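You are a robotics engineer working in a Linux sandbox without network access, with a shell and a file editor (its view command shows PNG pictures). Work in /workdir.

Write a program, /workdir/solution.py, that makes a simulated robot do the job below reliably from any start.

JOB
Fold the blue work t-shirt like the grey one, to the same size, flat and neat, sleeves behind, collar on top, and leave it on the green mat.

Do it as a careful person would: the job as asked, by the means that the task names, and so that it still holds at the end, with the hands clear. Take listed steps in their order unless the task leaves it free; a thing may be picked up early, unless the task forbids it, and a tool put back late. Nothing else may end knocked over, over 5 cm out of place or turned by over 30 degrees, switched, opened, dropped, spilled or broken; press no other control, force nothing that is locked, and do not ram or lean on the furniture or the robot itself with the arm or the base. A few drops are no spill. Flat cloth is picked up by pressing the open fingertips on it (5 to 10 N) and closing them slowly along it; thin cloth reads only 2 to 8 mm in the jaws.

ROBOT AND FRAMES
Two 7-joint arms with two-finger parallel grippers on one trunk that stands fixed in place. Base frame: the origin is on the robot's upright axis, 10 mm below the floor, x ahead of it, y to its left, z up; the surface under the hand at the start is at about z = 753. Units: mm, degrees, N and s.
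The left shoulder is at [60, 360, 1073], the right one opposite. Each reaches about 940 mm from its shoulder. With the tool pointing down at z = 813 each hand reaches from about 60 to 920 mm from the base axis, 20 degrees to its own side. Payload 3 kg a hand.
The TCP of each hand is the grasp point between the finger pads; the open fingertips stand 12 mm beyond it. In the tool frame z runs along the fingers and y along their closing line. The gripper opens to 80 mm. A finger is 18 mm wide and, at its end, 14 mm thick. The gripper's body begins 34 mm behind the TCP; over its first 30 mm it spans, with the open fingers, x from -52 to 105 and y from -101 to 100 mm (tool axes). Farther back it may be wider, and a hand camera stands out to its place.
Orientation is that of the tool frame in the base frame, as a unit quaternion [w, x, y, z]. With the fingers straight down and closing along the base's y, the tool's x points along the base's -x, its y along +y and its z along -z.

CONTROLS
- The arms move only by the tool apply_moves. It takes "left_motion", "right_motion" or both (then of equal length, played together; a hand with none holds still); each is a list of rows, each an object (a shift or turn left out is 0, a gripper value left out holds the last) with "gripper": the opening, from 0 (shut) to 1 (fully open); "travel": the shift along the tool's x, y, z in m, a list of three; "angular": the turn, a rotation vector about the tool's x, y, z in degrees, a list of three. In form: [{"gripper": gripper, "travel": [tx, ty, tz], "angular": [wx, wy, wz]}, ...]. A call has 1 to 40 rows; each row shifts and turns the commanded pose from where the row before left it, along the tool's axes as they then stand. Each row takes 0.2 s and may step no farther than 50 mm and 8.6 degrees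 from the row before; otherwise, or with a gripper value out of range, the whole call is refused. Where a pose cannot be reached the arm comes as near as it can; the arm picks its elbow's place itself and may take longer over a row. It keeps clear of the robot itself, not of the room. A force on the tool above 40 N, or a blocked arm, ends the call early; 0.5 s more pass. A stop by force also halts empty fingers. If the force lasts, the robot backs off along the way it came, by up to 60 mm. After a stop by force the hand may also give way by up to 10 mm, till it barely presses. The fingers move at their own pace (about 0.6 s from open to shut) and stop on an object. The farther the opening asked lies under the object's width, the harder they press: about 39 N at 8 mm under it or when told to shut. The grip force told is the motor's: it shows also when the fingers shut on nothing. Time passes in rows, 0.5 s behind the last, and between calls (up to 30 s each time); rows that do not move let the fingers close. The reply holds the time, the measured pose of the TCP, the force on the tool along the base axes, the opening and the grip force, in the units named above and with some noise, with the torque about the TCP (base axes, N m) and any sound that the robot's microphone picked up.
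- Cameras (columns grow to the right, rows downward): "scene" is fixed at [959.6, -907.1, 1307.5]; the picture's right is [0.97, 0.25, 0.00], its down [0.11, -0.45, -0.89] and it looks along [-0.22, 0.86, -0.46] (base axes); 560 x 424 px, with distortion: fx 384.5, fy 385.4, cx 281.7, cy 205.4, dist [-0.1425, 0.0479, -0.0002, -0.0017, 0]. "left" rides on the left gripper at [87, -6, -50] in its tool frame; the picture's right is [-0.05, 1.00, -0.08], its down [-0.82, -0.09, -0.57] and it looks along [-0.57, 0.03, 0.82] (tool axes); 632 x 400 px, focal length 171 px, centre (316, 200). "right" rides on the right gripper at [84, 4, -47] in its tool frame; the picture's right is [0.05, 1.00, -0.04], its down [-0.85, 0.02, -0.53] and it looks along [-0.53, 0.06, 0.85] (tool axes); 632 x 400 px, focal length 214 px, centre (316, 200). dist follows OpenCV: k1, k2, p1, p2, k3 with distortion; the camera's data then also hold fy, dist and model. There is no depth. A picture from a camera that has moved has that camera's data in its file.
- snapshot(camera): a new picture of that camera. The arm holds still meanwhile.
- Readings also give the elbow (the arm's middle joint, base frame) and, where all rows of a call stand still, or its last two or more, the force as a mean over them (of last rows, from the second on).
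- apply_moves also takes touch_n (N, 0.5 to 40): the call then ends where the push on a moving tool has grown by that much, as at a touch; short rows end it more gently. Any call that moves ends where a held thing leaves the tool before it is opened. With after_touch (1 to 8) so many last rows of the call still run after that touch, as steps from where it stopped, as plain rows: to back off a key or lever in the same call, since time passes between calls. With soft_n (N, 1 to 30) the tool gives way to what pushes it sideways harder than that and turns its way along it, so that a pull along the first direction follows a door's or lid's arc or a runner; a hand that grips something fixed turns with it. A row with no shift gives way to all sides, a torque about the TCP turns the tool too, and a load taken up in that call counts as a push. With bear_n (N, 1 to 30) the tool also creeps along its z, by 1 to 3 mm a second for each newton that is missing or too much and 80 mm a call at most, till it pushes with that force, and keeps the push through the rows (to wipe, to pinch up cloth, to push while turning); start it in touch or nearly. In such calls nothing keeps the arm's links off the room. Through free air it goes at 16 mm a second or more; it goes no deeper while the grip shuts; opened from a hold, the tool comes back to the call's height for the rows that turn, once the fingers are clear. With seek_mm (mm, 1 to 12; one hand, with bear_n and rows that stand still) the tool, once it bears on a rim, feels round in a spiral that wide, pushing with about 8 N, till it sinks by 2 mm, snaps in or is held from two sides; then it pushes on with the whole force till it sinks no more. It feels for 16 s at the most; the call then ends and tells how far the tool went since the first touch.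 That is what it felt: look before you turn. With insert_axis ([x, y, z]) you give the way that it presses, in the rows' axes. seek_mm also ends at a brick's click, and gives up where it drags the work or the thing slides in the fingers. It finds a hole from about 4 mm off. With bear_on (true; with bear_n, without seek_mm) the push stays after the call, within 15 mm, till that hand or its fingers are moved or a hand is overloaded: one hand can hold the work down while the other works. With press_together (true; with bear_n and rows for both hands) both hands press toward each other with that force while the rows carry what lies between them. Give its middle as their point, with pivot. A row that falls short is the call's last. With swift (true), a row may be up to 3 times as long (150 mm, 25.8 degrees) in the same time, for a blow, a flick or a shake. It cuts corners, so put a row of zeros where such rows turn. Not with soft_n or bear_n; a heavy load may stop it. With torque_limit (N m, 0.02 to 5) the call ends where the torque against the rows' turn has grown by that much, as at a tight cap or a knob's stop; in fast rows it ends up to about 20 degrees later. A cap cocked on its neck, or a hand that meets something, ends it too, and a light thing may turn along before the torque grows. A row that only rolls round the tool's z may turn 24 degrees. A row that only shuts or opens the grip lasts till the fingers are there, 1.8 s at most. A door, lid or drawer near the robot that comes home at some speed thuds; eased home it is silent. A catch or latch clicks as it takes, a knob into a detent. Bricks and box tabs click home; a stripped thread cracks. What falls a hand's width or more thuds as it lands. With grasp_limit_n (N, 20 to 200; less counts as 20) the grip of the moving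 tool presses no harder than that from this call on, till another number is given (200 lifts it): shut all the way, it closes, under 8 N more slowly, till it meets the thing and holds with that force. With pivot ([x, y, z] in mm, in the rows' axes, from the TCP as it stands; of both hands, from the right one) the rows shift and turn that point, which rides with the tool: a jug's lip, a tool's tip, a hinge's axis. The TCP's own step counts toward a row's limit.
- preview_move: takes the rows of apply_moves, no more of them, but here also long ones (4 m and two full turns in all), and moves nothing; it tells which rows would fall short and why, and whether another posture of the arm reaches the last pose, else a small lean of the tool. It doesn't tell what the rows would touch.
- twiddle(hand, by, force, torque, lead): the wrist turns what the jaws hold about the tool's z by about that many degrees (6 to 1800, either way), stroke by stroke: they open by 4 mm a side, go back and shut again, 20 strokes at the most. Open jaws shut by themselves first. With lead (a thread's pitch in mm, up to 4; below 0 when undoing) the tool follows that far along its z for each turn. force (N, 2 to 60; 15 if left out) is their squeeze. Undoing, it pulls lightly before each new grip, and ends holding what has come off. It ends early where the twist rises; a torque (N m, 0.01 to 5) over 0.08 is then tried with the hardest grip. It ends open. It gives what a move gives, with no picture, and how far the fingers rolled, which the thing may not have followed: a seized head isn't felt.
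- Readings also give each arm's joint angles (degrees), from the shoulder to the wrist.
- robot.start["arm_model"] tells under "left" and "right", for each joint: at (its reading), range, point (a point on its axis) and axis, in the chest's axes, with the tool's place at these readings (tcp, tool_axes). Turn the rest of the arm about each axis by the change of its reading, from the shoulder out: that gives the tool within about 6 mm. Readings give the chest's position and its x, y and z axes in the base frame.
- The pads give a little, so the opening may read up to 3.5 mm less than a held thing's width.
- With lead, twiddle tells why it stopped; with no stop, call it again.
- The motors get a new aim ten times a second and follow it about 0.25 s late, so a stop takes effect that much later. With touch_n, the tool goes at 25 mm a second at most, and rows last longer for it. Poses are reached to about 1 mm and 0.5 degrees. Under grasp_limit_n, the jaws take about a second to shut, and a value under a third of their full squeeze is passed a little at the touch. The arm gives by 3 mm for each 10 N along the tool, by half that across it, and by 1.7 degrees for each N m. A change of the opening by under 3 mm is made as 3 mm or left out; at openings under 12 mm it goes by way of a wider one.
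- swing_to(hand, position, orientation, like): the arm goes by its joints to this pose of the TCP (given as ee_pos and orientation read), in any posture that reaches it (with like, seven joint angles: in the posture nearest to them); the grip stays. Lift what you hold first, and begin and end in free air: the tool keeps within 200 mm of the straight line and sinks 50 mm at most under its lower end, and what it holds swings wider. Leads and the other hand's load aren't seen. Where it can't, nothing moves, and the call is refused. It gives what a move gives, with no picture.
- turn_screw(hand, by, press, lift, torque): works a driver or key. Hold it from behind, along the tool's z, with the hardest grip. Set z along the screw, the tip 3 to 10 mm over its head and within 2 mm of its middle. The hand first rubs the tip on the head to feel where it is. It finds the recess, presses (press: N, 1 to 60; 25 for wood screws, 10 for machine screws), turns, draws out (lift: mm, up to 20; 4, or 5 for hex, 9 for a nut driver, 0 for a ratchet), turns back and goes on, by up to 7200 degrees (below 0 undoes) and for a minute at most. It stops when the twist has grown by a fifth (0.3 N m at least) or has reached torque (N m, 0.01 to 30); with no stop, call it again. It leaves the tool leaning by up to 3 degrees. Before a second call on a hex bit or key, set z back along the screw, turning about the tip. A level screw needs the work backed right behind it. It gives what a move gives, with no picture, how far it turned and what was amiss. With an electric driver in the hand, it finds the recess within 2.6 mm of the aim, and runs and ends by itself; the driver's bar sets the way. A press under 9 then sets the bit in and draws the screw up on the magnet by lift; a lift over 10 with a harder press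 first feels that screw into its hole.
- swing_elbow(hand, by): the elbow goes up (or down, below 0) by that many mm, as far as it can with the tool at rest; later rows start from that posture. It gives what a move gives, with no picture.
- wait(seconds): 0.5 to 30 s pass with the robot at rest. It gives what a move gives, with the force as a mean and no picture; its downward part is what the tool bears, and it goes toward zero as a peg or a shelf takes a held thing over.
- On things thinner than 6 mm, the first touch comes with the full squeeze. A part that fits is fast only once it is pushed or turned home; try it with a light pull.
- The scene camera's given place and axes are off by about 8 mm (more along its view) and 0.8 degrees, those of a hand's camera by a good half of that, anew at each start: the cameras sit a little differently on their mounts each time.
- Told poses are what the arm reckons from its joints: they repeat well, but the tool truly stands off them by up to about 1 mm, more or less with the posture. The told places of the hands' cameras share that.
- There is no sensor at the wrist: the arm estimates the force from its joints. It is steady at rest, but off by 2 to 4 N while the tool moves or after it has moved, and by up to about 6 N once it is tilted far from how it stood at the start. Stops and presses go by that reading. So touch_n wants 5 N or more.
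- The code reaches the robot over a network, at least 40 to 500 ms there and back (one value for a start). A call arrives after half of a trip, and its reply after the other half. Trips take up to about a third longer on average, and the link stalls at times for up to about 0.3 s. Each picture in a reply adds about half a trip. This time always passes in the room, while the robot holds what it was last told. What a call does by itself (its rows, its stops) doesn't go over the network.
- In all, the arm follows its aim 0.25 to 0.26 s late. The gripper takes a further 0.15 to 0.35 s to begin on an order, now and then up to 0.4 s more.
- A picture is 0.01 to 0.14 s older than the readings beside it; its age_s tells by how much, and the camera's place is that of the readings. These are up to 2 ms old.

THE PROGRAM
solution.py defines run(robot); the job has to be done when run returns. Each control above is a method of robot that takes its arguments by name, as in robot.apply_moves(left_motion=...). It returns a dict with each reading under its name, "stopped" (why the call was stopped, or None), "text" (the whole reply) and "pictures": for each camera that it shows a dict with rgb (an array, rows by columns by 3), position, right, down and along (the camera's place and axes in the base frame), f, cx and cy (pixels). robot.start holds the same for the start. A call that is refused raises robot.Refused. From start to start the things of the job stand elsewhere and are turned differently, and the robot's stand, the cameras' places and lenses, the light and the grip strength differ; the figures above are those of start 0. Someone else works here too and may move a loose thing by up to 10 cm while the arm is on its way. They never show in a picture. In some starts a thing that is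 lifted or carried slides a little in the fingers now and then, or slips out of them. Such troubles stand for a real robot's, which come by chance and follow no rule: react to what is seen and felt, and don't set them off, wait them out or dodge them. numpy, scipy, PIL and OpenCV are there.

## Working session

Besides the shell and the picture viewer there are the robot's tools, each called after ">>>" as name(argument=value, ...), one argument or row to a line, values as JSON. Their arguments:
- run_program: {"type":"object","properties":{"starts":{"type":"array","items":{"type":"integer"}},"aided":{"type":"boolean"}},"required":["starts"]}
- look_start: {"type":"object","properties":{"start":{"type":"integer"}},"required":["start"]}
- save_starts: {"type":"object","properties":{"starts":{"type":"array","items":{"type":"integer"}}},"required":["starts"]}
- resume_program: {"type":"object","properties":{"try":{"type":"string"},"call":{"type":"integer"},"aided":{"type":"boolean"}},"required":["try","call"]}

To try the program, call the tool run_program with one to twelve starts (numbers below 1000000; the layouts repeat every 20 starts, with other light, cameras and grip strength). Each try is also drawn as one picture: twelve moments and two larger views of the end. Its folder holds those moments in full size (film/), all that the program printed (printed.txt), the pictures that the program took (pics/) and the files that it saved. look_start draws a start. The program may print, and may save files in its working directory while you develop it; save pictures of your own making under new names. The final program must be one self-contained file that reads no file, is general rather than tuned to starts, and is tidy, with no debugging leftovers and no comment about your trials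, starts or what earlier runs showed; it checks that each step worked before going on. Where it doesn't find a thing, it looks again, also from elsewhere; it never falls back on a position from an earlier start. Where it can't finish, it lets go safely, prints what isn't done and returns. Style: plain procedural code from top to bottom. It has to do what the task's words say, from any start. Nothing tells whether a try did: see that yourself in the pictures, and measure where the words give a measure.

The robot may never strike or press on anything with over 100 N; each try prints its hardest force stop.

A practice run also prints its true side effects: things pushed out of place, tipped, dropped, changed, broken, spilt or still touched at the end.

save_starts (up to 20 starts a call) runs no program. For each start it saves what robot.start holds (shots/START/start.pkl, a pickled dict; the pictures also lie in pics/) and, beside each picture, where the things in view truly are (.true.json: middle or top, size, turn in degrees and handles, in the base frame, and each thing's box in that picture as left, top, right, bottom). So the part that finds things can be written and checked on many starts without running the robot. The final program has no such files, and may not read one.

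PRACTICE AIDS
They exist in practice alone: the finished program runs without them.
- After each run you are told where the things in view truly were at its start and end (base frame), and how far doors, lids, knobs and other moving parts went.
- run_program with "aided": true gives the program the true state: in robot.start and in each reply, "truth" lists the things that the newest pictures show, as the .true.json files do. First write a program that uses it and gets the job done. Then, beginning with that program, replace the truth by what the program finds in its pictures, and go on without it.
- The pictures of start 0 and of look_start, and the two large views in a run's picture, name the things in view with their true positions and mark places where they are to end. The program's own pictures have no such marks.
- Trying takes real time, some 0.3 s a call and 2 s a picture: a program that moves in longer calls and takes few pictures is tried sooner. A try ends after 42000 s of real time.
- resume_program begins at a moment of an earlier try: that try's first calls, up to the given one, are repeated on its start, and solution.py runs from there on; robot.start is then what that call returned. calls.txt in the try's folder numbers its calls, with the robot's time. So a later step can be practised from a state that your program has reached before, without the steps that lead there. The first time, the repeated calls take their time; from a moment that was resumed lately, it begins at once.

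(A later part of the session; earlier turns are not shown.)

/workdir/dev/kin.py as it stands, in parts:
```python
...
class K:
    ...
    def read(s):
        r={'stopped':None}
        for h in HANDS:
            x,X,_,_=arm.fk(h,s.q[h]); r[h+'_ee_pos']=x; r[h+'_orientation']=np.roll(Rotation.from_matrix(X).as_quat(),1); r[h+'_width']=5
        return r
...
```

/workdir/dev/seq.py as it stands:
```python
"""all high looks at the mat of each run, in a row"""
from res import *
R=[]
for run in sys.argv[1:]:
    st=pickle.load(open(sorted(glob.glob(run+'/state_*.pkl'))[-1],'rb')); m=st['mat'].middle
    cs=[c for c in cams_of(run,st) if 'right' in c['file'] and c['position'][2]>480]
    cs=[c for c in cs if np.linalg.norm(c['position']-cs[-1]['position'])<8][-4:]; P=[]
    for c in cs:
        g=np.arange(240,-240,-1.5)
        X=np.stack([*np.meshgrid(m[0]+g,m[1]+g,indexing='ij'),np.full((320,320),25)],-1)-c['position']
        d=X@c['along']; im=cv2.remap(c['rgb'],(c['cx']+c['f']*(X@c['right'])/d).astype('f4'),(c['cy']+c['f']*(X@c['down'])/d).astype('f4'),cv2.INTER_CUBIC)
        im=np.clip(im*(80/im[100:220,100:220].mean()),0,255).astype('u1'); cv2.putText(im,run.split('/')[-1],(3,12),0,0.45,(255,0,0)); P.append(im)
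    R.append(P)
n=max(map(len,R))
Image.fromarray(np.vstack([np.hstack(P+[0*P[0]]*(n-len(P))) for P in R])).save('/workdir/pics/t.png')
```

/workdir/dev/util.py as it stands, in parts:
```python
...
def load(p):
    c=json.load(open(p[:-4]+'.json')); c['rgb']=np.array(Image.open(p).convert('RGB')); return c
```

```bash
cd /workdir && sed -n 345,540p dev/sol_042.py
```

```text
def find_table(job):
    """Sets the table frame: heading from the mat, height by touching it, front edge from the picture."""
    move(job, {"left": [(560, 400, 550, 0, -12)], "right": [(520, -250, 550, 0, -15)]})
    mat = find_mat(job)[0]
    spot = mat.middle + turned((50, 0), mat.heading)
    move(job, {"right": [(*spot, 50, mat.heading)]}, grip=PINCH_OPENING)
    for _ in range(2):
        play(job, {"right": [{"travel": [0, 0, 0.0012]}] * 40}, touch_n=6)
        if job.reading["stopped"] or force(job, "right")[2] > 6:
            break
    else:
        raise RuntimeError("the table was not felt under the mat")
    play(job, {"right": [{}] * 5}, bear_n=7)
    job.origin[2] = job.reading["right_ee_pos"][2] - FINGERTIP - MAT_THICKNESS
    job.turn = Rotation.from_euler("z", mat.heading, degrees=True)
    note_places(job)
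    job.mat, colours, seen = find_mat(job)
    strip = abs(MAP[0, :, 1] - job.mat.middle[1]) < job.mat.size[1] / 2 + 90
    strip &= abs(MAP[0, :, 1] - job.mat.middle[1]) > job.mat.size[1] / 2 + 15
    profile = np.median(colours[:, strip], axis=1)
    index = int((job.mat.middle[0] - MAP_CORNER[0]) / CELL)
    while index > 4 and abs(profile[index - 4] - profile[index]).max() < 0.15:
        index -= 1
    edge = MAP[index - 4, 0, 0]
    job.origin += job.turn.apply([edge, 0, 0])
    job.mat.middle[0] -= edge
    note_places(job)


def note_places(job):
    """Takes the hands' waypoints from their readings, for hands that point roughly down."""
    for hand in HANDS:
        position, rotation = measured_pose(job, hand)
        yaw, roll, pitch = (rotation * FINGERS_DOWN.inv()).as_euler("ZXY", degrees=True)
        job.at[hand] = waypoint((*position, yaw, -pitch, roll))


def find_model(job):
    """The rectangle of the folded grey shirt: a compact patch, wholly in view, darker and less warm than the table."""
    for offset in ((130, -40), (160, -140), (100, 60)):
        move(job, {"right": [(*(job.mat.middle + offset), 430, 0, 10)]}, grip=80)
        colours, seen = top_view(job, "right", 8)
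        border = ndimage.binary_dilation(~seen, iterations=2)
        ahead, aside = np.moveaxis(MAP - job.mat.middle, -1, 0)
        seen &= (ahead > job.mat.size[0] / 2 + 8) & (ahead < 640) & (aside > -370) & (aside < 450)
        warmth = ndimage.gaussian_filter(colours @ np.float32([1, 1, -1.2]), 0.7)
        for row in np.flatnonzero(seen.any(1)):
            warmth[row] -= np.percentile(warmth[row, seen[row]], 75)
        deepest = np.percentile(warmth[seen], 12)
        for share in (0.5, 0.6, 0.7):
            patch = largest_patch(ndimage.binary_fill_holes(seen & (warmth < share * deepest)), 9)
            if area(patch) > 40000 and not (patch & border).any():
                box = box_of(patch)
                if box.fill > 0.88 and 220 < min(box.size) and max(box.size) < 430:
                    return box
    raise RuntimeError("the folded grey shirt was not found")


def blue_view(job, hand, height, sheen=0):
    colours, seen = top_view(job, hand, height)
    blue = blueness(colours)
    seen &= MAP[..., 1] > job.mat.middle[1] - job.mat.size[1] / 2 - 130
    if hand not in job.blue:
        job.blue[hand] = np.percentile(blue[seen & (abs(MAP[..., 0] - 350) < 350)], 92) - 0.4
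    return seen & (blue > job.blue[hand] - sheen), seen


def look(job, places, height=5):
    """The blue shirt as the hands see it from above these places; each spot is taken from the nearest view."""
    for lift in (0, 70):
        move(job, {hand: [(place[0] - lift, place[1], 490 + lift, place[2], -15)] for hand, place in places.items()})
        for hand in places:
            unwind(job, hand)
        mask, nearest = np.zeros(MAP.shape[:2], bool), np.full(MAP.shape[:2], np.inf)
        for hand, place in places.items():
            blue, seen = blue_view(job, hand, height)
            distance = np.where(seen, length(MAP - place[:2]), np.inf)
            mask = np.where(distance < nearest, blue, mask)
            nearest = np.minimum(distance, nearest)
        mask = largest_patch(mask)
        if area(mask) > 40000:
            return mask
    raise RuntimeError("the blue shirt was not found")


def hover(job, points, mask, height=5):
    """Brings the hands over their pinches and aims them by a close look; False if the shirt lies otherwise by now."""
    move(job, {hand: [(*point[:2], HOVER, *point[2:])] for hand, point in points.items()}, grip=PINCH_OPENING)
    half, search = 60, 15
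    offsets = np.stack(np.mgrid[-search:search + 1, -search:search + 1], -1) * CELL
    for hand, point in points.items():
        blue, seen = blue_view(job, hand, height, 0.15)
        i, j = np.rint((np.array(point[:2]) - MAP_CORNER) / CELL).astype(int)
        near, wide = (np.s_[i - r:i + r, j - r:j + r] for r in (half, half + search))
        blue = cv2.morphologyEx(blue[near].astype("u1"), cv2.MORPH_CLOSE, np.ones((7, 7)))
        blue = ndimage.binary_fill_holes(blue) & seen[near]
        weights = seen[near] * (1 - 2 * blue.astype("f4"))
        mismatch = cv2.matchTemplate(mask[wide].astype("f4"), weights, cv2.TM_CCORR) + blue.sum()
        best = np.unravel_index(np.argmin(mismatch + 0.6 * length(offsets) ** 2), mismatch.shape)
        if length(offsets[best]) > 26 or mismatch[best] > 0.14 * seen[near].sum():
            return False
        job.at[hand] = job.at[hand] + waypoint(0.6 * offsets[best])
    return True


def on_shirt(shirt, down, left):
    return shirt.neck + shirt.scale * turned(np.stack([-np.asarray(down, float), left], -1), shirt.heading)


def fit_shirt(mask, scale=None):
    """Lays the t-shirt's upper outline on the patch: neck, heading of the collar, scale, share of it that fits.

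    With a known scale the right sleeve is left out, which may have been crumpled by then.
    """
    corners = np.vstack([HALF_OUTLINE[3 if scale else None:0:-1] * (1, -1), HALF_OUTLINE])
    run_length = np.append(0, np.cumsum(length(np.diff(corners, axis=0))))
    down, left = (np.interp(np.arange(0, run_length[-1], 12), run_length, values) for values in corners.T)
    inside = mask.astype("u1")
    distance = CELL * (cv2.distanceTransform(inside, cv2.DIST_L2, 5) - cv2.distanceTransform(1 - inside, cv2.DIST_L2, 5))

    def shirt_of(values):
        return SimpleNamespace(neck=values[:2], heading=values[2], scale=scale or values[3])

    def gaps(values):
        cells = (on_shirt(shirt_of(values), down, left) - MAP_CORNER) / CELL
        return ndimage.map_coordinates(distance, cells.T, output=float, order=1, mode="nearest")

    def refine(values, tolerance):
        return least_squares(gaps, values, loss="cauchy", f_scale=tolerance, x_scale=[1, 1, 0.2, 0.004], max_nfev=25,
                             bounds=([-np.inf] * 3 + [0.88], [np.inf] * 3 + [1.12]))

    middle = MAP[mask].mean(0)
    guesses = sorted((np.array([*neck, wrapped(heading_of(neck - middle) + turn), 1.0])
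                      for neck in outline_of(mask)[::10] for turn in range(-42, 43, 6)),
                     key=lambda values: np.minimum(abs(gaps(values)), 40).sum())
    best = min((refine(refine(guess, 15).x, 4) for guess in guesses[:8]), key=lambda fit: fit.cost)
    shirt = shirt_of(best.x)
    shirt.match = np.mean(abs(best.fun) < 8)
    return shirt


def hem_corner(mask, shirt):
    """The hem's corner on the left, and the directions from it along the hem and along the side seam."""
    outline = outline_of(mask)
    ahead, left = turned(outline - shirt.neck, -shirt.heading).T
    index = np.argmax(np.where(ahead < -330 * shirt.scale, left + 0.25 * ahead, -np.inf))
    middles, sides = [], []
    for way in (1, -1):
        points = np.take(outline, index + way * np.arange(7, 35), axis=0, mode="wrap")
        middles.append(points.mean(0))
        sides.append(unit(heading_of(points[14:].mean(0) - points[:14].mean(0))))
    corner = middles[0] + sides[0] * np.linalg.lstsq(np.transpose(sides), middles[1] - middles[0], rcond=0.2)[0][0]
    seam, hem = sorted(sides, key=lambda side: side @ unit(shirt.heading))
    return corner, hem, seam


def edge_point(mask, point, heading, band=14):
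    """Where the patch ends when followed from the point along the heading."""
    ahead, aside = turned(MAP[mask] - point, -heading).T
    ends = [ahead[abs(aside - offset) <= CELL].max(initial=-np.inf) for offset in np.linspace(-band, band, 7)]
    if not np.isfinite(np.median(ends)):
        raise RuntimeError("the shirt does not lie as it should")
    return point + np.median(ends) * unit(heading)


def long_edge(mask, side):
    """The far (side 1) or near (-1) edge of a shirt that lies along the table, as u over v."""
    columns = np.flatnonzero(mask.any(0))[35:-25]
    u = side * np.where(mask[:, columns], side * MAP[:, columns, 0], -np.inf).max(0)
    v = MAP[0, columns, 1]
    return np.poly1d(least_squares(lambda line: np.polyval(line, v) - u, np.polyfit(v, u, 1), loss="soft_l1", f_scale=4).x)


# ---------------------------------------------------------------- the folds' paths

def lane_middle(job):
    """Where along the table the shirt's middle lies while it is folded: before the robot, beside the mat."""
    return max(10 - 6 * job.turn.as_rotvec(degrees=True)[2], job.mat.middle[1] + job.mat.size[1] / 2 + 55)


def taut_pair(origin, heading, span, collar_way, hem_way, hem_yaw=-90):
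    """Waypoints for hands `span` apart on both sides of the origin; the ways give (ahead of it, z) for each end."""
    ways = {"left": [], "right": []}
    for (ahead, z), (hem_ahead, hem_z) in zip(collar_way, hem_way):
        aside = np.sqrt(span ** 2 - (hem_ahead - ahead) ** 2 - (hem_z - z) ** 2) / 2
        ways["right"].append((*(origin + turned((ahead, -aside), heading)), z, heading + 90))
        ways["left"].append((*(origin + turned((hem_ahead, aside), heading)), hem_z, heading + hem_yaw))
    return ways


def close_pair(points, half_span):
    """Waypoints for hands that face each other; a point is (u, v, z, heading from right to left, pitches, left roll)."""
    ways = {"left": [], "right": []}
    for u, v, z, heading, pitches, roll in points:
```

```bash
cd /workdir && diff dev/sol_042.py dev/sol.py; python3 dev/seq.py runs/048_start157 runs/049_start155; ls runs | tail -5
```

```text
783a784,807
> def nudge(job, start, end):
>     """Skims the mat with the right hand's open fingertips."""
>     tips = [(x, y, FINGERTIP) for x in (-9, 9) for y in (-32, 32)]
>     low = [(*spot, MAT_THICKNESS - pose_of(job, "right", waypoint((*spot, 20, 90)))[1].apply(tips)[:, 2].min(), 90)
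>            for spot in (start, end)]
>     move(job, {"right": [(*start, 75, 90), (*start, 35, 90)]}, grip=36)
>     move(job, {"right": [low[0], low[0], low[1], low[1], (*end, 75, 90)]}, step=12)
> 
> 
> def square_up(job):
>     """If the shirt is too wide, pushes in the parts of its side edges that stand out, farther at each round."""
>     for beyond in (10, 25, 40):
>         mask = look_at_mat(job)
>         if box_of(mask).size[1] < 1.07 * job.width:
>             break
>         middle = MAP[mask].mean(0)
>         ahead, aside = (MAP[mask] - middle).T
>         for side in (1, -1):
>             for station in np.linspace(ahead.min() + 40, ahead.max() - 45, 5):
>                 reach = (side * aside)[abs(ahead - station) < 34].max()
>                 if reach > job.width / 2 + 6:
>                     nudge(job, *(middle + (station, side * v) for v in (reach + 24, job.width / 2 - beyond)))
> 
> 
843c867
<               "leaving it flat, neat and of the right size": (pat_flat, check_result)}
---
>               "leaving it flat, neat and of the right size": (pat_flat, square_up, check_result)}
045_start157
046_start155
047_start80
048_start157
049_start155
```

View /workdir/pics/t.png

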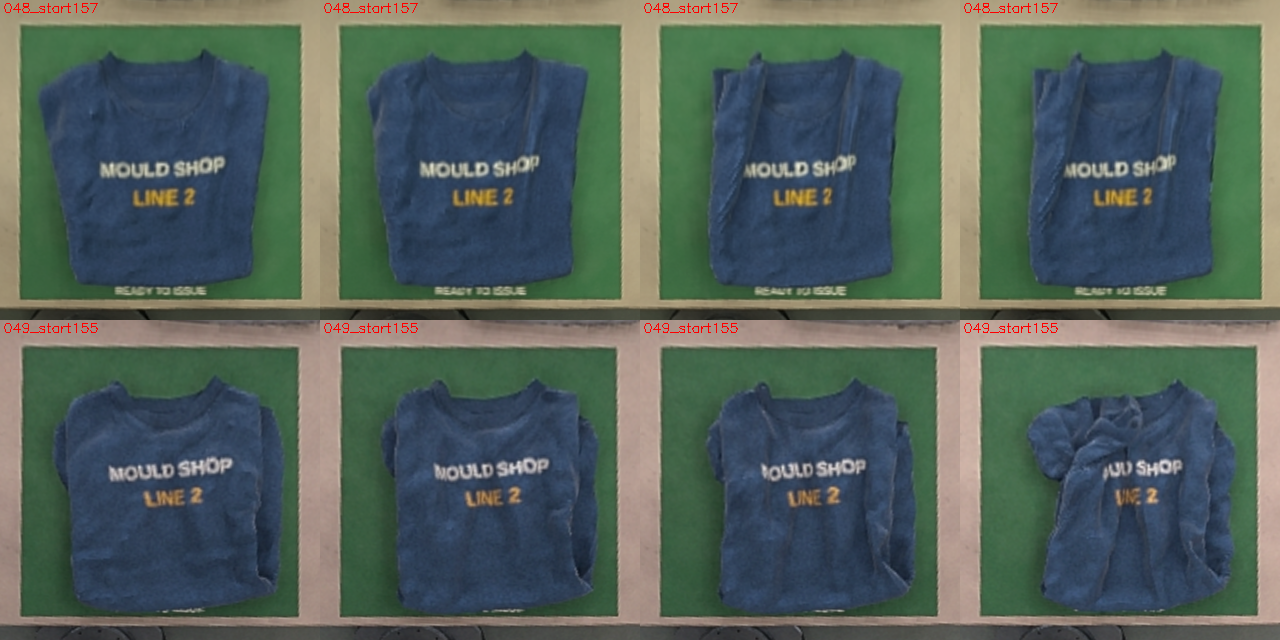

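```bash
cd /workdir && cp dev/sol.py dev/sol_049_squareup.py && cp dev/sol_042.py dev/sol.py && cp dev/sol_042.py solution.py && python3 -c "import ast;ast.parse(open('solution.py').read())"
```

```text
(no output)
```

>>> run_program(
  starts=[200,201,202,203,204,205,206,207,208,209],
)

```text
start 200: the program ran to its end; ended at 219 s after 123 calls; force stops 0; side effects: none; picture: runs/050_start200/film.png
truly, at the start (base frame, mm): green mat top [629.0, -207.0, 753.0], turned -80.0 degrees; blue work t-shirt middle [614.0, 451.0, 753.0], its own corners (two of the hem, then the upper outer ends) [[423.0, 731.0, 752.0], [751.0, 367.0, 758.0], [799.0, 99.0, 751.0], [674.0, 812.0, 751.0]], the middle of its top edge [866.0, 478.0, 752.0], 75% lying open
truly, at the end (base frame, mm): green mat top [629.0, -207.0, 753.0], turned -80.0 degrees; blue work t-shirt middle [610.0, -201.0, 766.0], its own corners (two of the hem, then the upper outer ends) [[711.0, -132.0, 763.0], [771.0, -270.0, 760.0], [677.0, -149.0, 783.0], [705.0, -180.0, 757.0]], the middle of its top edge [789.0, -197.0, 755.0], 29% lying open
folded shirt: 303 x 366 mm, grey one: 287 x 356 mm

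start 201: the program ran to its end; ended at 255 s after 124 calls; force stops 0; side effects: none; picture: runs/050_start201/film.png
truly, at the start (base frame, mm): green mat top [501.0, -274.0, 750.0], turned -96.0 degrees; blue work t-shirt middle [604.0, 376.0, 751.0], its own corners (two of the hem, then the upper outer ends) [[496.0, 698.0, 749.0], [713.0, 258.0, 755.0], [686.0, -14.0, 748.0], [760.0, 707.0, 748.0]], the middle of its top edge [853.0, 333.0, 749.0], 75% lying open
truly, at the end (base frame, mm): green mat top [501.0, -274.0, 750.0], turned -96.0 degrees; blue work t-shirt middle [494.0, -267.0, 762.0], its own corners (two of the hem, then the upper outer ends) [[611.0, -230.0, 759.0], [600.0, -360.0, 762.0], [599.0, -275.0, 766.0], [563.0, -290.0, 755.0]], the middle of its top edge [678.0, -283.0, 752.0], 30% lying open
folded shirt: 303 x 358 mm, grey one: 284 x 350 mm

start 202: the program ran to its end; ended at 255 s after 140 calls; force stops 0; side effects: none; picture: runs/050_start202/film.png
truly, at the start (base frame, mm): green mat top [519.0, -269.0, 739.0], turned -87.0 degrees; blue work t-shirt middle [609.0, 381.0, 739.0], its own corners (two of the hem, then the upper outer ends) [[483.0, 696.0, 738.0], [725.0, 269.0, 744.0], [713.0, -2.0, 737.0], [745.0, 720.0, 737.0]], the middle of its top edge [861.0, 353.0, 737.0], 74% lying open
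truly, at the end (base frame, mm): green mat top [519.0, -269.0, 739.0], turned -87.0 degrees; blue work t-shirt middle [493.0, -271.0, 754.0], its own corners (two of the hem, then the upper outer ends) [[610.0, -197.0, 747.0], [578.0, -363.0, 742.0], [562.0, -292.0, 745.0], [573.0, -254.0, 742.0]], the middle of its top edge [653.0, -254.0, 743.0], 29% lying open
folded shirt: 291 x 363 mm, grey one: 283 x 348 mm

start 203: the program ran to its end; ended at 255 s after 125 calls; force stops 0; side effects: none; picture: runs/050_start203/film.png
truly, at the start (base frame, mm): green mat top [622.0, -221.0, 750.0], turned -77.0 degrees; blue work t-shirt middle [517.0, 462.0, 750.0], its own corners (two of the hem, then the upper outer ends) [[315.0, 734.0, 749.0], [658.0, 383.0, 755.0], [717.0, 117.0, 748.0], [563.0, 824.0, 748.0]], the middle of its top edge [768.0, 498.0, 748.0], 75% lying open
truly, at the end (base frame, mm): green mat top [622.0, -221.0, 750.0], turned -77.0 degrees; blue work t-shirt middle [615.0, -229.0, 762.0], its own corners (two of the hem, then the upper outer ends) [[713.0, -133.0, 765.0], [763.0, -260.0, 757.0], [656.0, -157.0, 763.0], [723.0, -230.0, 758.0]], the middle of its top edge [800.0, -220.0, 751.0], 29% lying open
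folded shirt: 284 x 361 mm, grey one: 285 x 355 mm

start 204: the program ran to its end; ended at 256 s after 125 calls; force stops 0; side effects: none; picture: runs/050_start204/film.png
truly, at the start (base frame, mm): green mat top [475.0, -225.0, 752.0], turned -90.0 degrees; blue work t-shirt middle [582.0, 461.0, 752.0], its own corners (two of the hem, then the upper outer ends) [[385.0, 737.0, 751.0], [721.0, 380.0, 757.0], [775.0, 112.0, 750.0], [634.0, 823.0, 750.0]], the middle of its top edge [833.0, 493.0, 750.0], 75% lying open
truly, at the end (base frame, mm): green mat top [475.0, -225.0, 752.0], turned -90.0 degrees; blue work t-shirt middle [456.0, -245.0, 766.0], its own corners (two of the hem, then the upper outer ends) [[565.0, -191.0, 760.0], [562.0, -309.0, 767.0], [559.0, -193.0, 772.0], [540.0, -271.0, 757.0]], the middle of its top edge [637.0, -260.0, 753.0], 29% lying open
folded shirt: 294 x 372 mm, grey one: 293 x 360 mm

start 205: the program ran to its end; ended at 214 s after 126 calls; force stops 0; side effects: none; picture: runs/050_start205/film.png
truly, at the start (base frame, mm): green mat top [595.0, -70.0, 741.0], turned -75.0 degrees; blue work t-shirt middle [506.0, 561.0, 742.0], its own corners (two of the hem, then the upper outer ends) [[301.0, 831.0, 740.0], [647.0, 484.0, 746.0], [708.0, 218.0, 739.0], [548.0, 924.0, 739.0]], the middle of its top edge [756.0, 600.0, 740.0], 75% lying open
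truly, at the end (base frame, mm): green mat top [595.0, -70.0, 741.0], turned -75.0 degrees; blue work t-shirt middle [567.0, -71.0, 754.0], its own corners (two of the hem, then the upper outer ends) [[679.0, 5.0, 749.0], [741.0, -108.0, 751.0], [599.0, -6.0, 766.0], [665.0, -65.0, 755.0]], the middle of its top edge [742.0, -57.0, 743.0], 28% lying open
folded shirt: 288 x 348 mm, grey one: 282 x 353 mm

start 206: the program ran to its end; ended at 249 s after 122 calls; force stops 0; side effects: none; picture: runs/050_start206/film.png
truly, at the start (base frame, mm): green mat top [561.0, -234.0, 738.0], turned -81.0 degrees; blue work t-shirt middle [549.0, 433.0, 739.0], its own corners (two of the hem, then the upper outer ends) [[337.0, 699.0, 738.0], [692.0, 360.0, 743.0], [760.0, 96.0, 737.0], [582.0, 798.0, 737.0]], the middle of its top edge [798.0, 479.0, 737.0], 75% lying open
truly, at the end (base frame, mm): green mat top [561.0, -234.0, 738.0], turned -81.0 degrees; blue work t-shirt middle [539.0, -245.0, 751.0], its own corners (two of the hem, then the upper outer ends) [[650.0, -154.0, 744.0], [676.0, -327.0, 743.0], [591.0, -183.0, 756.0], [641.0, -239.0, 747.0]], the middle of its top edge [725.0, -236.0, 740.0], 29% lying open
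folded shirt: 286 x 354 mm, grey one: 284 x 359 mm

start 207: the program ran to its end; ended at 252 s after 138 calls; force stops 0; side effects: none; picture: runs/050_start207/film.png
truly, at the start (base frame, mm): green mat top [512.0, -275.0, 751.0], turned -84.0 degrees; blue work t-shirt middle [564.0, 397.0, 751.0], its own corners (two of the hem, then the upper outer ends) [[423.0, 706.0, 750.0], [685.0, 291.0, 756.0], [687.0, 18.0, 749.0], [685.0, 742.0, 749.0]], the middle of its top edge [817.0, 381.0, 750.0], 75% lying open
truly, at the end (base frame, mm): green mat top [512.0, -275.0, 751.0], turned -84.0 degrees; blue work t-shirt middle [489.0, -275.0, 763.0], its own corners (two of the hem, then the upper outer ends) [[607.0, -158.0, 758.0], [636.0, -344.0, 766.0], [553.0, -218.0, 769.0], [558.0, -294.0, 763.0]], the middle of its top edge [661.0, -284.0, 753.0], 29% lying open
folded shirt: 299 x 356 mm, grey one: 283 x 352 mm

start 208: the program ran to its end; ended at 243 s after 134 calls; force stops 0; side effects: none; picture: runs/050_start208/film.png
truly, at the start (base frame, mm): green mat top [475.0, -190.0, 740.0], turned -89.0 degrees; blue work t-shirt middle [503.0, 440.0, 740.0], its own corners (two of the hem, then the upper outer ends) [[350.0, 742.0, 739.0], [628.0, 339.0, 745.0], [641.0, 66.0, 738.0], [609.0, 789.0, 738.0]], the middle of its top edge [756.0, 433.0, 738.0], 75% lying open
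truly, at the end (base frame, mm): green mat top [475.0, -190.0, 740.0], turned -89.0 degrees; blue work t-shirt middle [448.0, -186.0, 753.0], its own corners (two of the hem, then the upper outer ends) [[592.0, -95.0, 755.0], [574.0, -230.0, 748.0], [545.0, -159.0, 753.0], [516.0, -178.0, 745.0]], the middle of its top edge [617.0, -185.0, 741.0], 28% lying open
folded shirt: 274 x 360 mm, grey one: 286 x 356 mm

start 209: the program ran to its end; ended at 246 s after 141 calls; force stops 0; side effects: none; picture: runs/050_start209/film.png
truly, at the start (base frame, mm): green mat top [569.0, -286.0, 749.0], turned -83.0 degrees; blue work t-shirt middle [550.0, 388.0, 749.0], its own corners (two of the hem, then the upper outer ends) [[386.0, 685.0, 748.0], [679.0, 292.0, 754.0], [701.0, 20.0, 747.0], [644.0, 741.0, 747.0]], the middle of its top edge [803.0, 391.0, 748.0], 75% lying open
truly, at the end (base frame, mm): green mat top [569.0, -286.0, 749.0], turned -83.0 degrees; blue work t-shirt middle [551.0, -288.0, 761.0], its own corners (two of the hem, then the upper outer ends) [[671.0, -216.0, 764.0], [674.0, -366.0, 761.0], [621.0, -272.0, 767.0], [656.0, -309.0, 760.0]], the middle of its top edge [724.0, -251.0, 751.0], 28% lying open
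folded shirt: 280 x 354 mm, grey one: 286 x 348 mm
```

```bash
cd /workdir && ls runs/050_start200 runs/050_start200/film runs/050_start200/pics | head -80
```

```text
runs/050_start200:
calls.txt
film
film.png
pics
printed.txt
solution.py

runs/050_start200/film:
00_0s.png
01_18s.png
02_31s.png
03_49s.png
04_76s.png
05_90s.png
06_107s.png
07_120s.png
08_142s.png
09_173s.png
10_194s.png
11_219s.png

runs/050_start200/pics:
000_left.json
000_left.png
000_right.json
000_right.png
000_scene.json
000_scene.png
003_right.json
003_right.png
010_right.json
010_right.png
013_right.json
013_right.png
015_left.json
015_left.png
016_right.json
016_right.png
019_left.json
019_left.png
031_left.json
031_left.png
032_right.json
032_right.png
034_left.json
034_left.png
036_right.json
036_right.png
055_left.json
055_left.png
057_left.json
057_left.png
077_left.json
077_left.png
078_right.json
078_right.png
080_left.json
080_left.png
081_right.json
081_right.png
099_right.json
099_right.png
101_left.json
101_left.png
102_right.json
102_right.png
106_left.json
106_left.png
107_right.json
107_right.png
122_right.json
122_right.png
151_right.json
151_right.png
```

View /workdir/runs/050_start200/film.png

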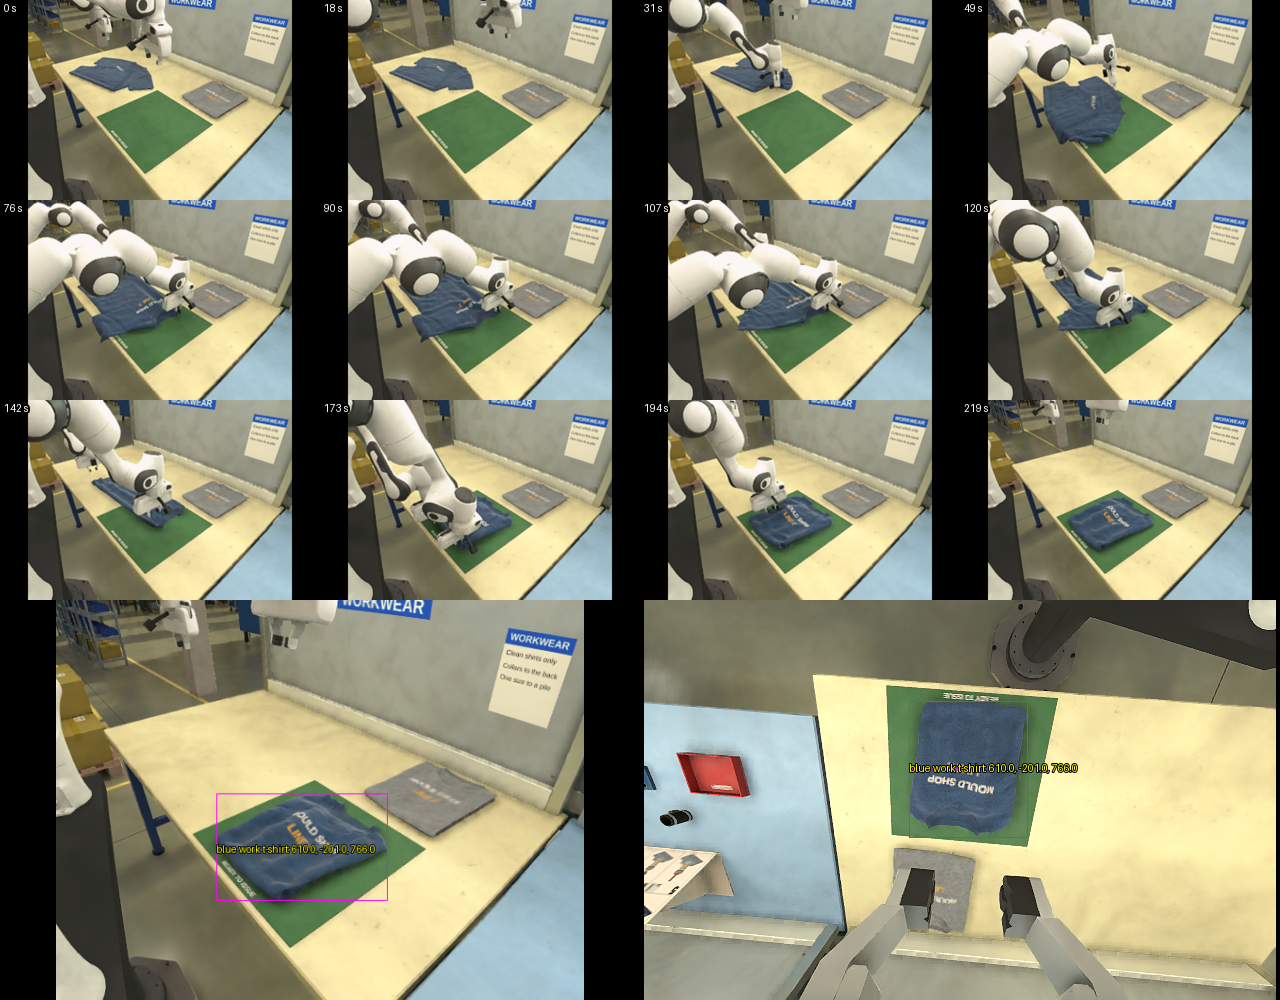

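```bash
cd /workdir && cat > dev/endm.py <<'EOF'
import sys, glob, json, cv2, numpy as np
from scipy import ndimage
tiles=[]
for run in sys.argv[1:]:
    p=sorted(glob.glob(run+'/pics/*_right.png'))[-1]
    cam=json.load(open(p[:-4]+'.json')); im=cv2.imread(p)
    pos=np.array(cam['position']); R=np.array([cam['right'],cam['down'],cam['along']])
    z=pos[2]-560+45
    def warp(c,h,size=320,mm=1.6):
        a=np.arange(size)*mm-size*mm/2
        U,V=np.meshgrid(-a,-a,indexing='ij')
        X=c[0]+U*np.cos(h)-V*np.sin(h); Y=c[1]+U*np.sin(h)+V*np.cos(h)
        d=np.dstack([X,Y,np.full(X.shape,z)])-pos
        q=d@R.T
        return cv2.remap(im,(cam['cx']+cam['f']*q[...,0]/q[...,2]).astype('f4'),(cam['cy']+cam['f']*q[...,1]/q[...,2]).astype('f4'),cv2.INTER_CUBIC),X,Y
    h=np.arctan2(R[0,1],R[0,0])-np.pi/2
    w,X,Y=warp(pos[:2],h,320,3)
    f=np.log(w.astype('f4')+6); b=2*f[...,0]-f[...,1]-f[...,2]
    m=b>np.percentile(b,95)-0.4
    l,n=ndimage.label(m); m=l==1+np.argmax(np.bincount(l.ravel())[1:])
    w,_,_=warp((X[m].mean(),Y[m].mean()),h)
    s=cv2.imread(sorted(glob.glob(run+'/film/*.png'))[-1])
    f=np.log(s.astype('f4')+6); g=2*f[...,1]-1.4*f[...,2]-0.6*f[...,0]
    m=ndimage.binary_closing(ndimage.binary_opening(g>np.percentile(g,99)-0.3,iterations=1),iterations=12)
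    l,n=ndimage.label(m); m=l==1+np.argmax(np.bincount(l.ravel())[1:])
    ys,xs=np.nonzero(m); cy,cx=(ys.min()+ys.max())//2,(xs.min()+xs.max())//2
    crop=cv2.getRectSubPix(s,(230,160),(float(cx),float(cy)))
    crop=cv2.resize(crop,(320,222),interpolation=cv2.INTER_CUBIC)
    t=np.vstack([w,crop]); cv2.putText(t,run.split('/')[-1],(3,14),0,0.5,(0,0,255),1)
    tiles.append(t)
while len(tiles)%5: tiles.append(np.zeros_like(tiles[0]))
cv2.imwrite('pics/t.png',np.vstack([np.hstack(tiles[i:i+5]) for i in range(0,len(tiles),5)]))
EOF
python3 dev/endm.py runs/050_start20*
```

```text
(no output)
```

View /workdir/pics/t.png

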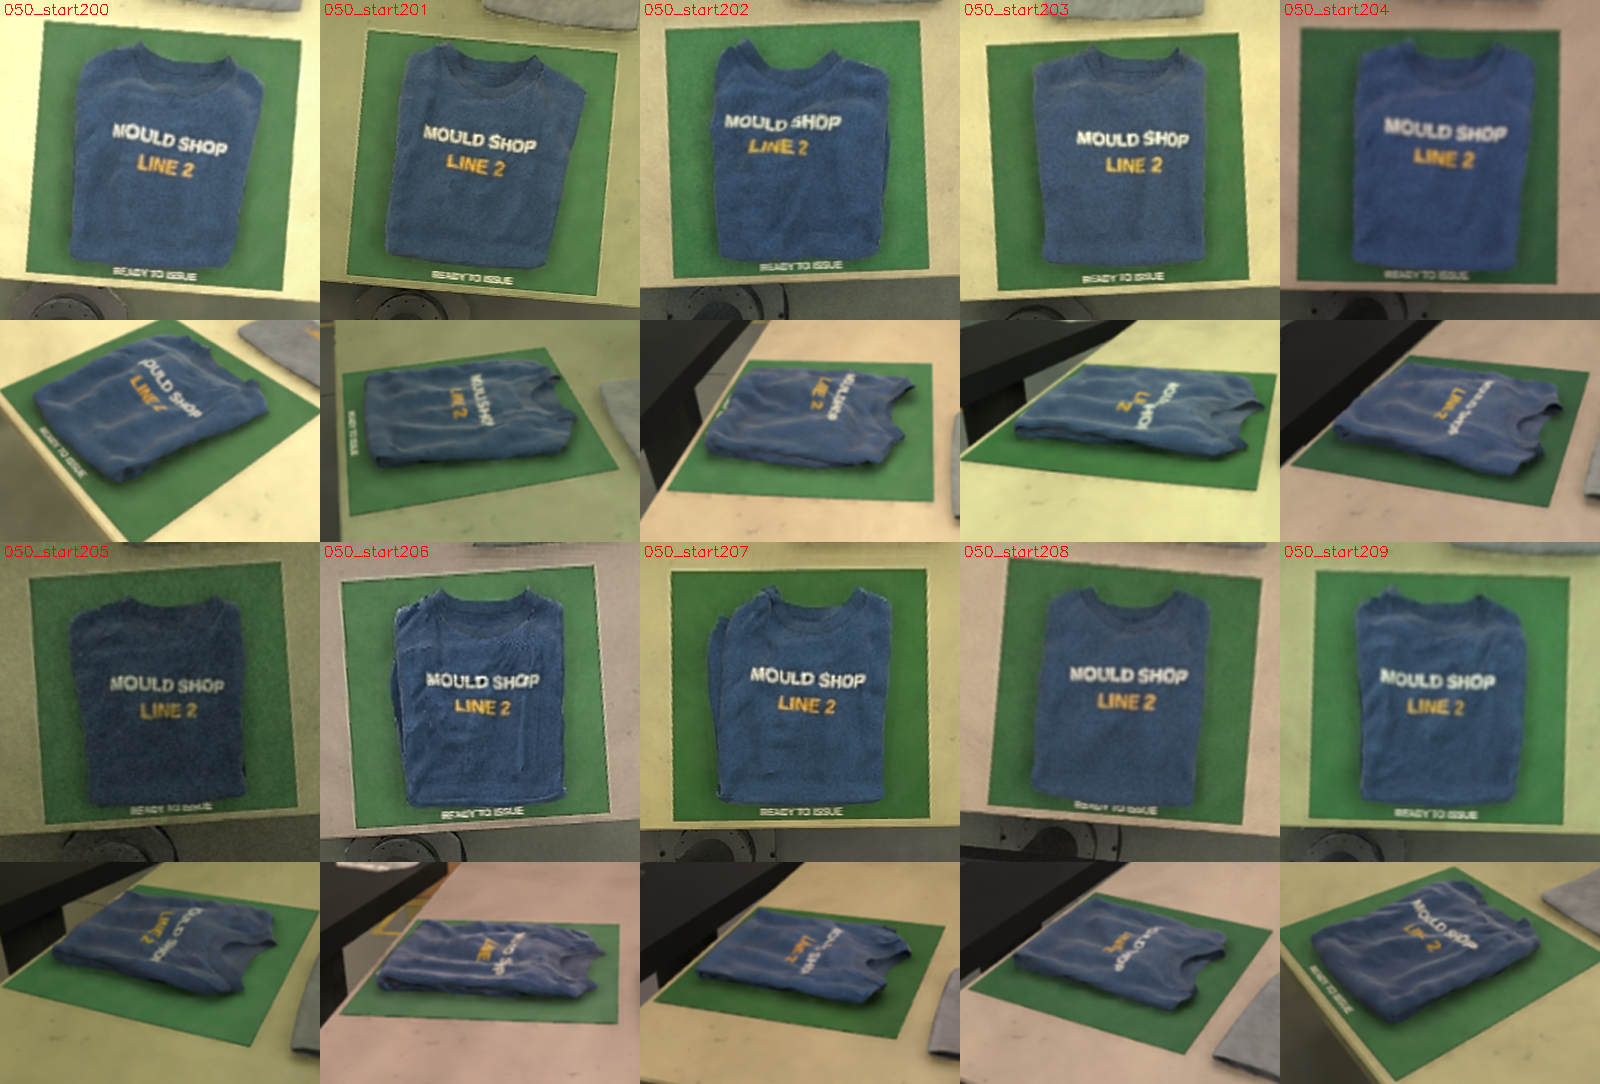

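>>> run_program(
  starts=[210,211,212,213,214,215,216,217,218,219],
)

```text
start 210: the program ran to its end; ended at 254 s after 130 calls; force stops 0; side effects: none; picture: runs/051_start210/film.png
truly, at the start (base frame, mm): green mat top [618.0, -238.0, 735.0], turned -87.0 degrees; blue work t-shirt middle [674.0, 413.0, 735.0], its own corners (two of the hem, then the upper outer ends) [[489.0, 697.0, 734.0], [810.0, 326.0, 740.0], [852.0, 57.0, 733.0], [742.0, 773.0, 733.0]], the middle of its top edge [927.0, 435.0, 733.0], 75% lying open
truly, at the end (base frame, mm): green mat top [618.0, -238.0, 735.0], turned -87.0 degrees; blue work t-shirt middle [595.0, -240.0, 747.0], its own corners (two of the hem, then the upper outer ends) [[747.0, -189.0, 742.0], [765.0, -329.0, 754.0], [654.0, -194.0, 757.0], [676.0, -258.0, 745.0]], the middle of its top edge [765.0, -240.0, 738.0], 28% lying open
folded shirt: 292 x 348 mm, grey one: 293 x 353 mm

start 211: the program ran to its end; ended at 239 s after 128 calls; force stops 0; side effects: none; picture: runs/051_start211/film.png
truly, at the start (base frame, mm): green mat top [485.0, -396.0, 737.0], turned -96.0 degrees; blue work t-shirt middle [606.0, 297.0, 738.0], its own corners (two of the hem, then the upper outer ends) [[503.0, 620.0, 736.0], [714.0, 177.0, 742.0], [684.0, -94.0, 735.0], [767.0, 625.0, 735.0]], the middle of its top edge [856.0, 251.0, 736.0], 75% lying open
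truly, at the end (base frame, mm): green mat top [485.0, -396.0, 737.0], turned -96.0 degrees; blue work t-shirt middle [462.0, -391.0, 749.0], its own corners (two of the hem, then the upper outer ends) [[596.0, -371.0, 753.0], [581.0, -501.0, 743.0], [529.0, -358.0, 755.0], [562.0, -421.0, 748.0]], the middle of its top edge [641.0, -396.0, 743.0], 27% lying open
folded shirt: 270 x 346 mm, grey one: 285 x 352 mm

start 212: the program ran to its end; ended at 242 s after 122 calls; force stops 0; side effects: none; picture: runs/051_start212/film.png
truly, at the start (base frame, mm): green mat top [461.0, -388.0, 748.0], turned -91.0 degrees; blue work t-shirt middle [549.0, 292.0, 748.0], its own corners (two of the hem, then the upper outer ends) [[437.0, 612.0, 747.0], [660.0, 175.0, 753.0], [636.0, -96.0, 746.0], [700.0, 625.0, 746.0]], the middle of its top edge [799.0, 253.0, 747.0], 75% lying open
truly, at the end (base frame, mm): green mat top [461.0, -388.0, 748.0], turned -91.0 degrees; blue work t-shirt middle [444.0, -390.0, 760.0], its own corners (two of the hem, then the upper outer ends) [[578.0, -342.0, 756.0], [584.0, -475.0, 755.0], [518.0, -396.0, 774.0], [550.0, -398.0, 753.0]], the middle of its top edge [622.0, -410.0, 750.0], 28% lying open
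folded shirt: 278 x 358 mm, grey one: 282 x 354 mm

start 213: the program ran to its end; ended at 286 s after 148 calls; force stops 0; side effects: none; picture: runs/051_start213/film.png
truly, at the start (base frame, mm): green mat top [574.0, -372.0, 737.0], turned -90.0 degrees; blue work t-shirt middle [634.0, 320.0, 738.0], its own corners (two of the hem, then the upper outer ends) [[473.0, 618.0, 736.0], [762.0, 222.0, 742.0], [782.0, -50.0, 735.0], [731.0, 672.0, 735.0]], the middle of its top edge [888.0, 321.0, 736.0], 75% lying open
truly, at the end (base frame, mm): green mat top [574.0, -372.0, 737.0], turned -90.0 degrees; blue work t-shirt middle [544.0, -358.0, 752.0], its own corners (two of the hem, then the upper outer ends) [[686.0, -253.0, 739.0], [603.0, -493.0, 738.0], [633.0, -405.0, 744.0], [600.0, -307.0, 744.0]], the middle of its top edge [702.0, -345.0, 742.0], 30% lying open
folded shirt: 326 x 346 mm, grey one: 280 x 347 mm
trouble: the folded shirt has not the grey one's size
not done: leaving it flat, neat and of the right size

start 214: the program ran to its end; ended at 273 s after 143 calls; force stops 0; side effects: none; picture: runs/051_start214/film.png
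truly, at the start (base frame, mm): green mat top [481.0, -194.0, 747.0], turned -89.0 degrees; blue work t-shirt middle [592.0, 483.0, 747.0], its own corners (two of the hem, then the upper outer ends) [[459.0, 795.0, 746.0], [711.0, 374.0, 752.0], [706.0, 101.0, 745.0], [721.0, 825.0, 745.0]], the middle of its top edge [845.0, 461.0, 745.0], 75% lying open; folded grey t-shirt middle [913.0, -200.0, 753.0], turned -93.0 degrees
truly, at the end (base frame, mm): green mat top [481.0, -194.0, 747.0], turned -89.0 degrees; blue work t-shirt middle [451.0, -197.0, 761.0], its own corners (two of the hem, then the upper outer ends) [[550.0, -156.0, 757.0], [578.0, -270.0, 758.0], [518.0, -120.0, 774.0], [540.0, -230.0, 753.0]], the middle of its top edge [633.0, -220.0, 748.0], 27% lying open
folded shirt: 279 x 375 mm, grey one: 293 x 368 mm

start 215: the program ran to its end; ended at 267 s after 147 calls; force stops 0; side effects: none; picture: runs/051_start215/film.png
truly, at the start (base frame, mm): green mat top [519.0, -140.0, 736.0], turned -82.0 degrees; blue work t-shirt middle [497.0, 552.0, 736.0], its own corners (two of the hem, then the upper outer ends) [[313.0, 836.0, 735.0], [632.0, 464.0, 741.0], [674.0, 195.0, 734.0], [566.0, 911.0, 734.0]], the middle of its top edge [750.0, 572.0, 734.0], 75% lying open
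truly, at the end (base frame, mm): green mat top [519.0, -140.0, 736.0], turned -82.0 degrees; blue work t-shirt middle [495.0, -149.0, 749.0], its own corners (two of the hem, then the upper outer ends) [[605.0, -18.0, 744.0], [599.0, -248.0, 739.0], [589.0, -178.0, 742.0], [571.0, -93.0, 739.0]], the middle of its top edge [665.0, -147.0, 738.0], 30% lying open
folded shirt: 298 x 364 mm, grey one: 283 x 348 mm

start 216: the program ran to its end; ended at 254 s after 121 calls; force stops 0; side effects: none; picture: runs/051_start216/film.png
truly, at the start (base frame, mm): green mat top [634.0, -279.0, 739.0], turned -81.0 degrees; blue work t-shirt middle [604.0, 394.0, 739.0], its own corners (two of the hem, then the upper outer ends) [[445.0, 693.0, 738.0], [731.0, 295.0, 744.0], [749.0, 23.0, 737.0], [704.0, 745.0, 737.0]], the middle of its top edge [857.0, 392.0, 737.0], 75% lying open
truly, at the end (base frame, mm): green mat top [634.0, -279.0, 739.0], turned -81.0 degrees; blue work t-shirt middle [618.0, -277.0, 753.0], its own corners (two of the hem, then the upper outer ends) [[716.0, -207.0, 755.0], [769.0, -333.0, 749.0], [692.0, -225.0, 762.0], [709.0, -259.0, 750.0]], the middle of its top edge [795.0, -265.0, 740.0], 29% lying open
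folded shirt: 282 x 356 mm, grey one: 280 x 350 mm

start 217: the program ran to its end; ended at 224 s after 127 calls; force stops 0; side effects: none; picture: runs/051_start217/film.png
truly, at the start (base frame, mm): green mat top [587.0, -120.0, 734.0], turned -76.0 degrees; blue work t-shirt middle [524.0, 547.0, 735.0], its own corners (two of the hem, then the upper outer ends) [[289.0, 791.0, 733.0], [673.0, 487.0, 739.0], [765.0, 230.0, 732.0], [523.0, 912.0, 732.0]], the middle of its top edge [768.0, 615.0, 733.0], 75% lying open
truly, at the end (base frame, mm): green mat top [587.0, -120.0, 734.0], turned -76.0 degrees; blue work t-shirt middle [575.0, -128.0, 747.0], its own corners (two of the hem, then the upper outer ends) [[668.0, -43.0, 744.0], [719.0, -164.0, 742.0], [662.0, -72.0, 751.0], [667.0, -116.0, 739.0]], the middle of its top edge [758.0, -105.0, 736.0], 29% lying open
folded shirt: 292 x 363 mm, grey one: 284 x 350 mm

start 218: the program ran to its end; ended at 206 s after 125 calls; force stops 0; side effects: none; picture: runs/051_start218/film.png
truly, at the start (base frame, mm): green mat top [552.0, -252.0, 736.0], turned -91.0 degrees; blue work t-shirt middle [645.0, 396.0, 736.0], its own corners (two of the hem, then the upper outer ends) [[501.0, 703.0, 735.0], [768.0, 291.0, 741.0], [772.0, 19.0, 735.0], [762.0, 742.0, 734.0]], the middle of its top edge [898.0, 382.0, 734.0], 75% lying open
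truly, at the end (base frame, mm): green mat top [552.0, -252.0, 736.0], turned -91.0 degrees; blue work t-shirt middle [540.0, -250.0, 749.0], its own corners (two of the hem, then the upper outer ends) [[663.0, -223.0, 743.0], [675.0, -319.0, 748.0], [628.0, -203.0, 760.0], [625.0, -267.0, 745.0]], the middle of its top edge [715.0, -262.0, 737.0], 28% lying open
folded shirt: 276 x 349 mm, grey one: 281 x 347 mm

start 219: the program ran to its end; ended at 229 s after 127 calls; force stops 0; side effects: none; picture: runs/051_start219/film.png
truly, at the start (base frame, mm): green mat top [429.0, -473.0, 734.0], turned -101.0 degrees; blue work t-shirt middle [623.0, 182.0, 735.0], its own corners (two of the hem, then the upper outer ends) [[554.0, 514.0, 733.0], [718.0, 52.0, 739.0], [659.0, -215.0, 732.0], [817.0, 492.0, 732.0]], the middle of its top edge [866.0, 110.0, 733.0], 75% lying open
truly, at the end (base frame, mm): green mat top [429.0, -473.0, 734.0], turned -101.0 degrees; blue work t-shirt middle [410.0, -431.0, 747.0], its own corners (two of the hem, then the upper outer ends) [[554.0, -401.0, 742.0], [518.0, -543.0, 746.0], [509.0, -471.0, 748.0], [498.0, -438.0, 740.0]], the middle of its top edge [593.0, -449.0, 743.0], 27% lying open
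folded shirt: 272 x 346 mm, grey one: 284 x 349 mm
```

```bash
cd /workdir && python3 dev/endm.py runs/051_start21*
```

```text
(no output)
```

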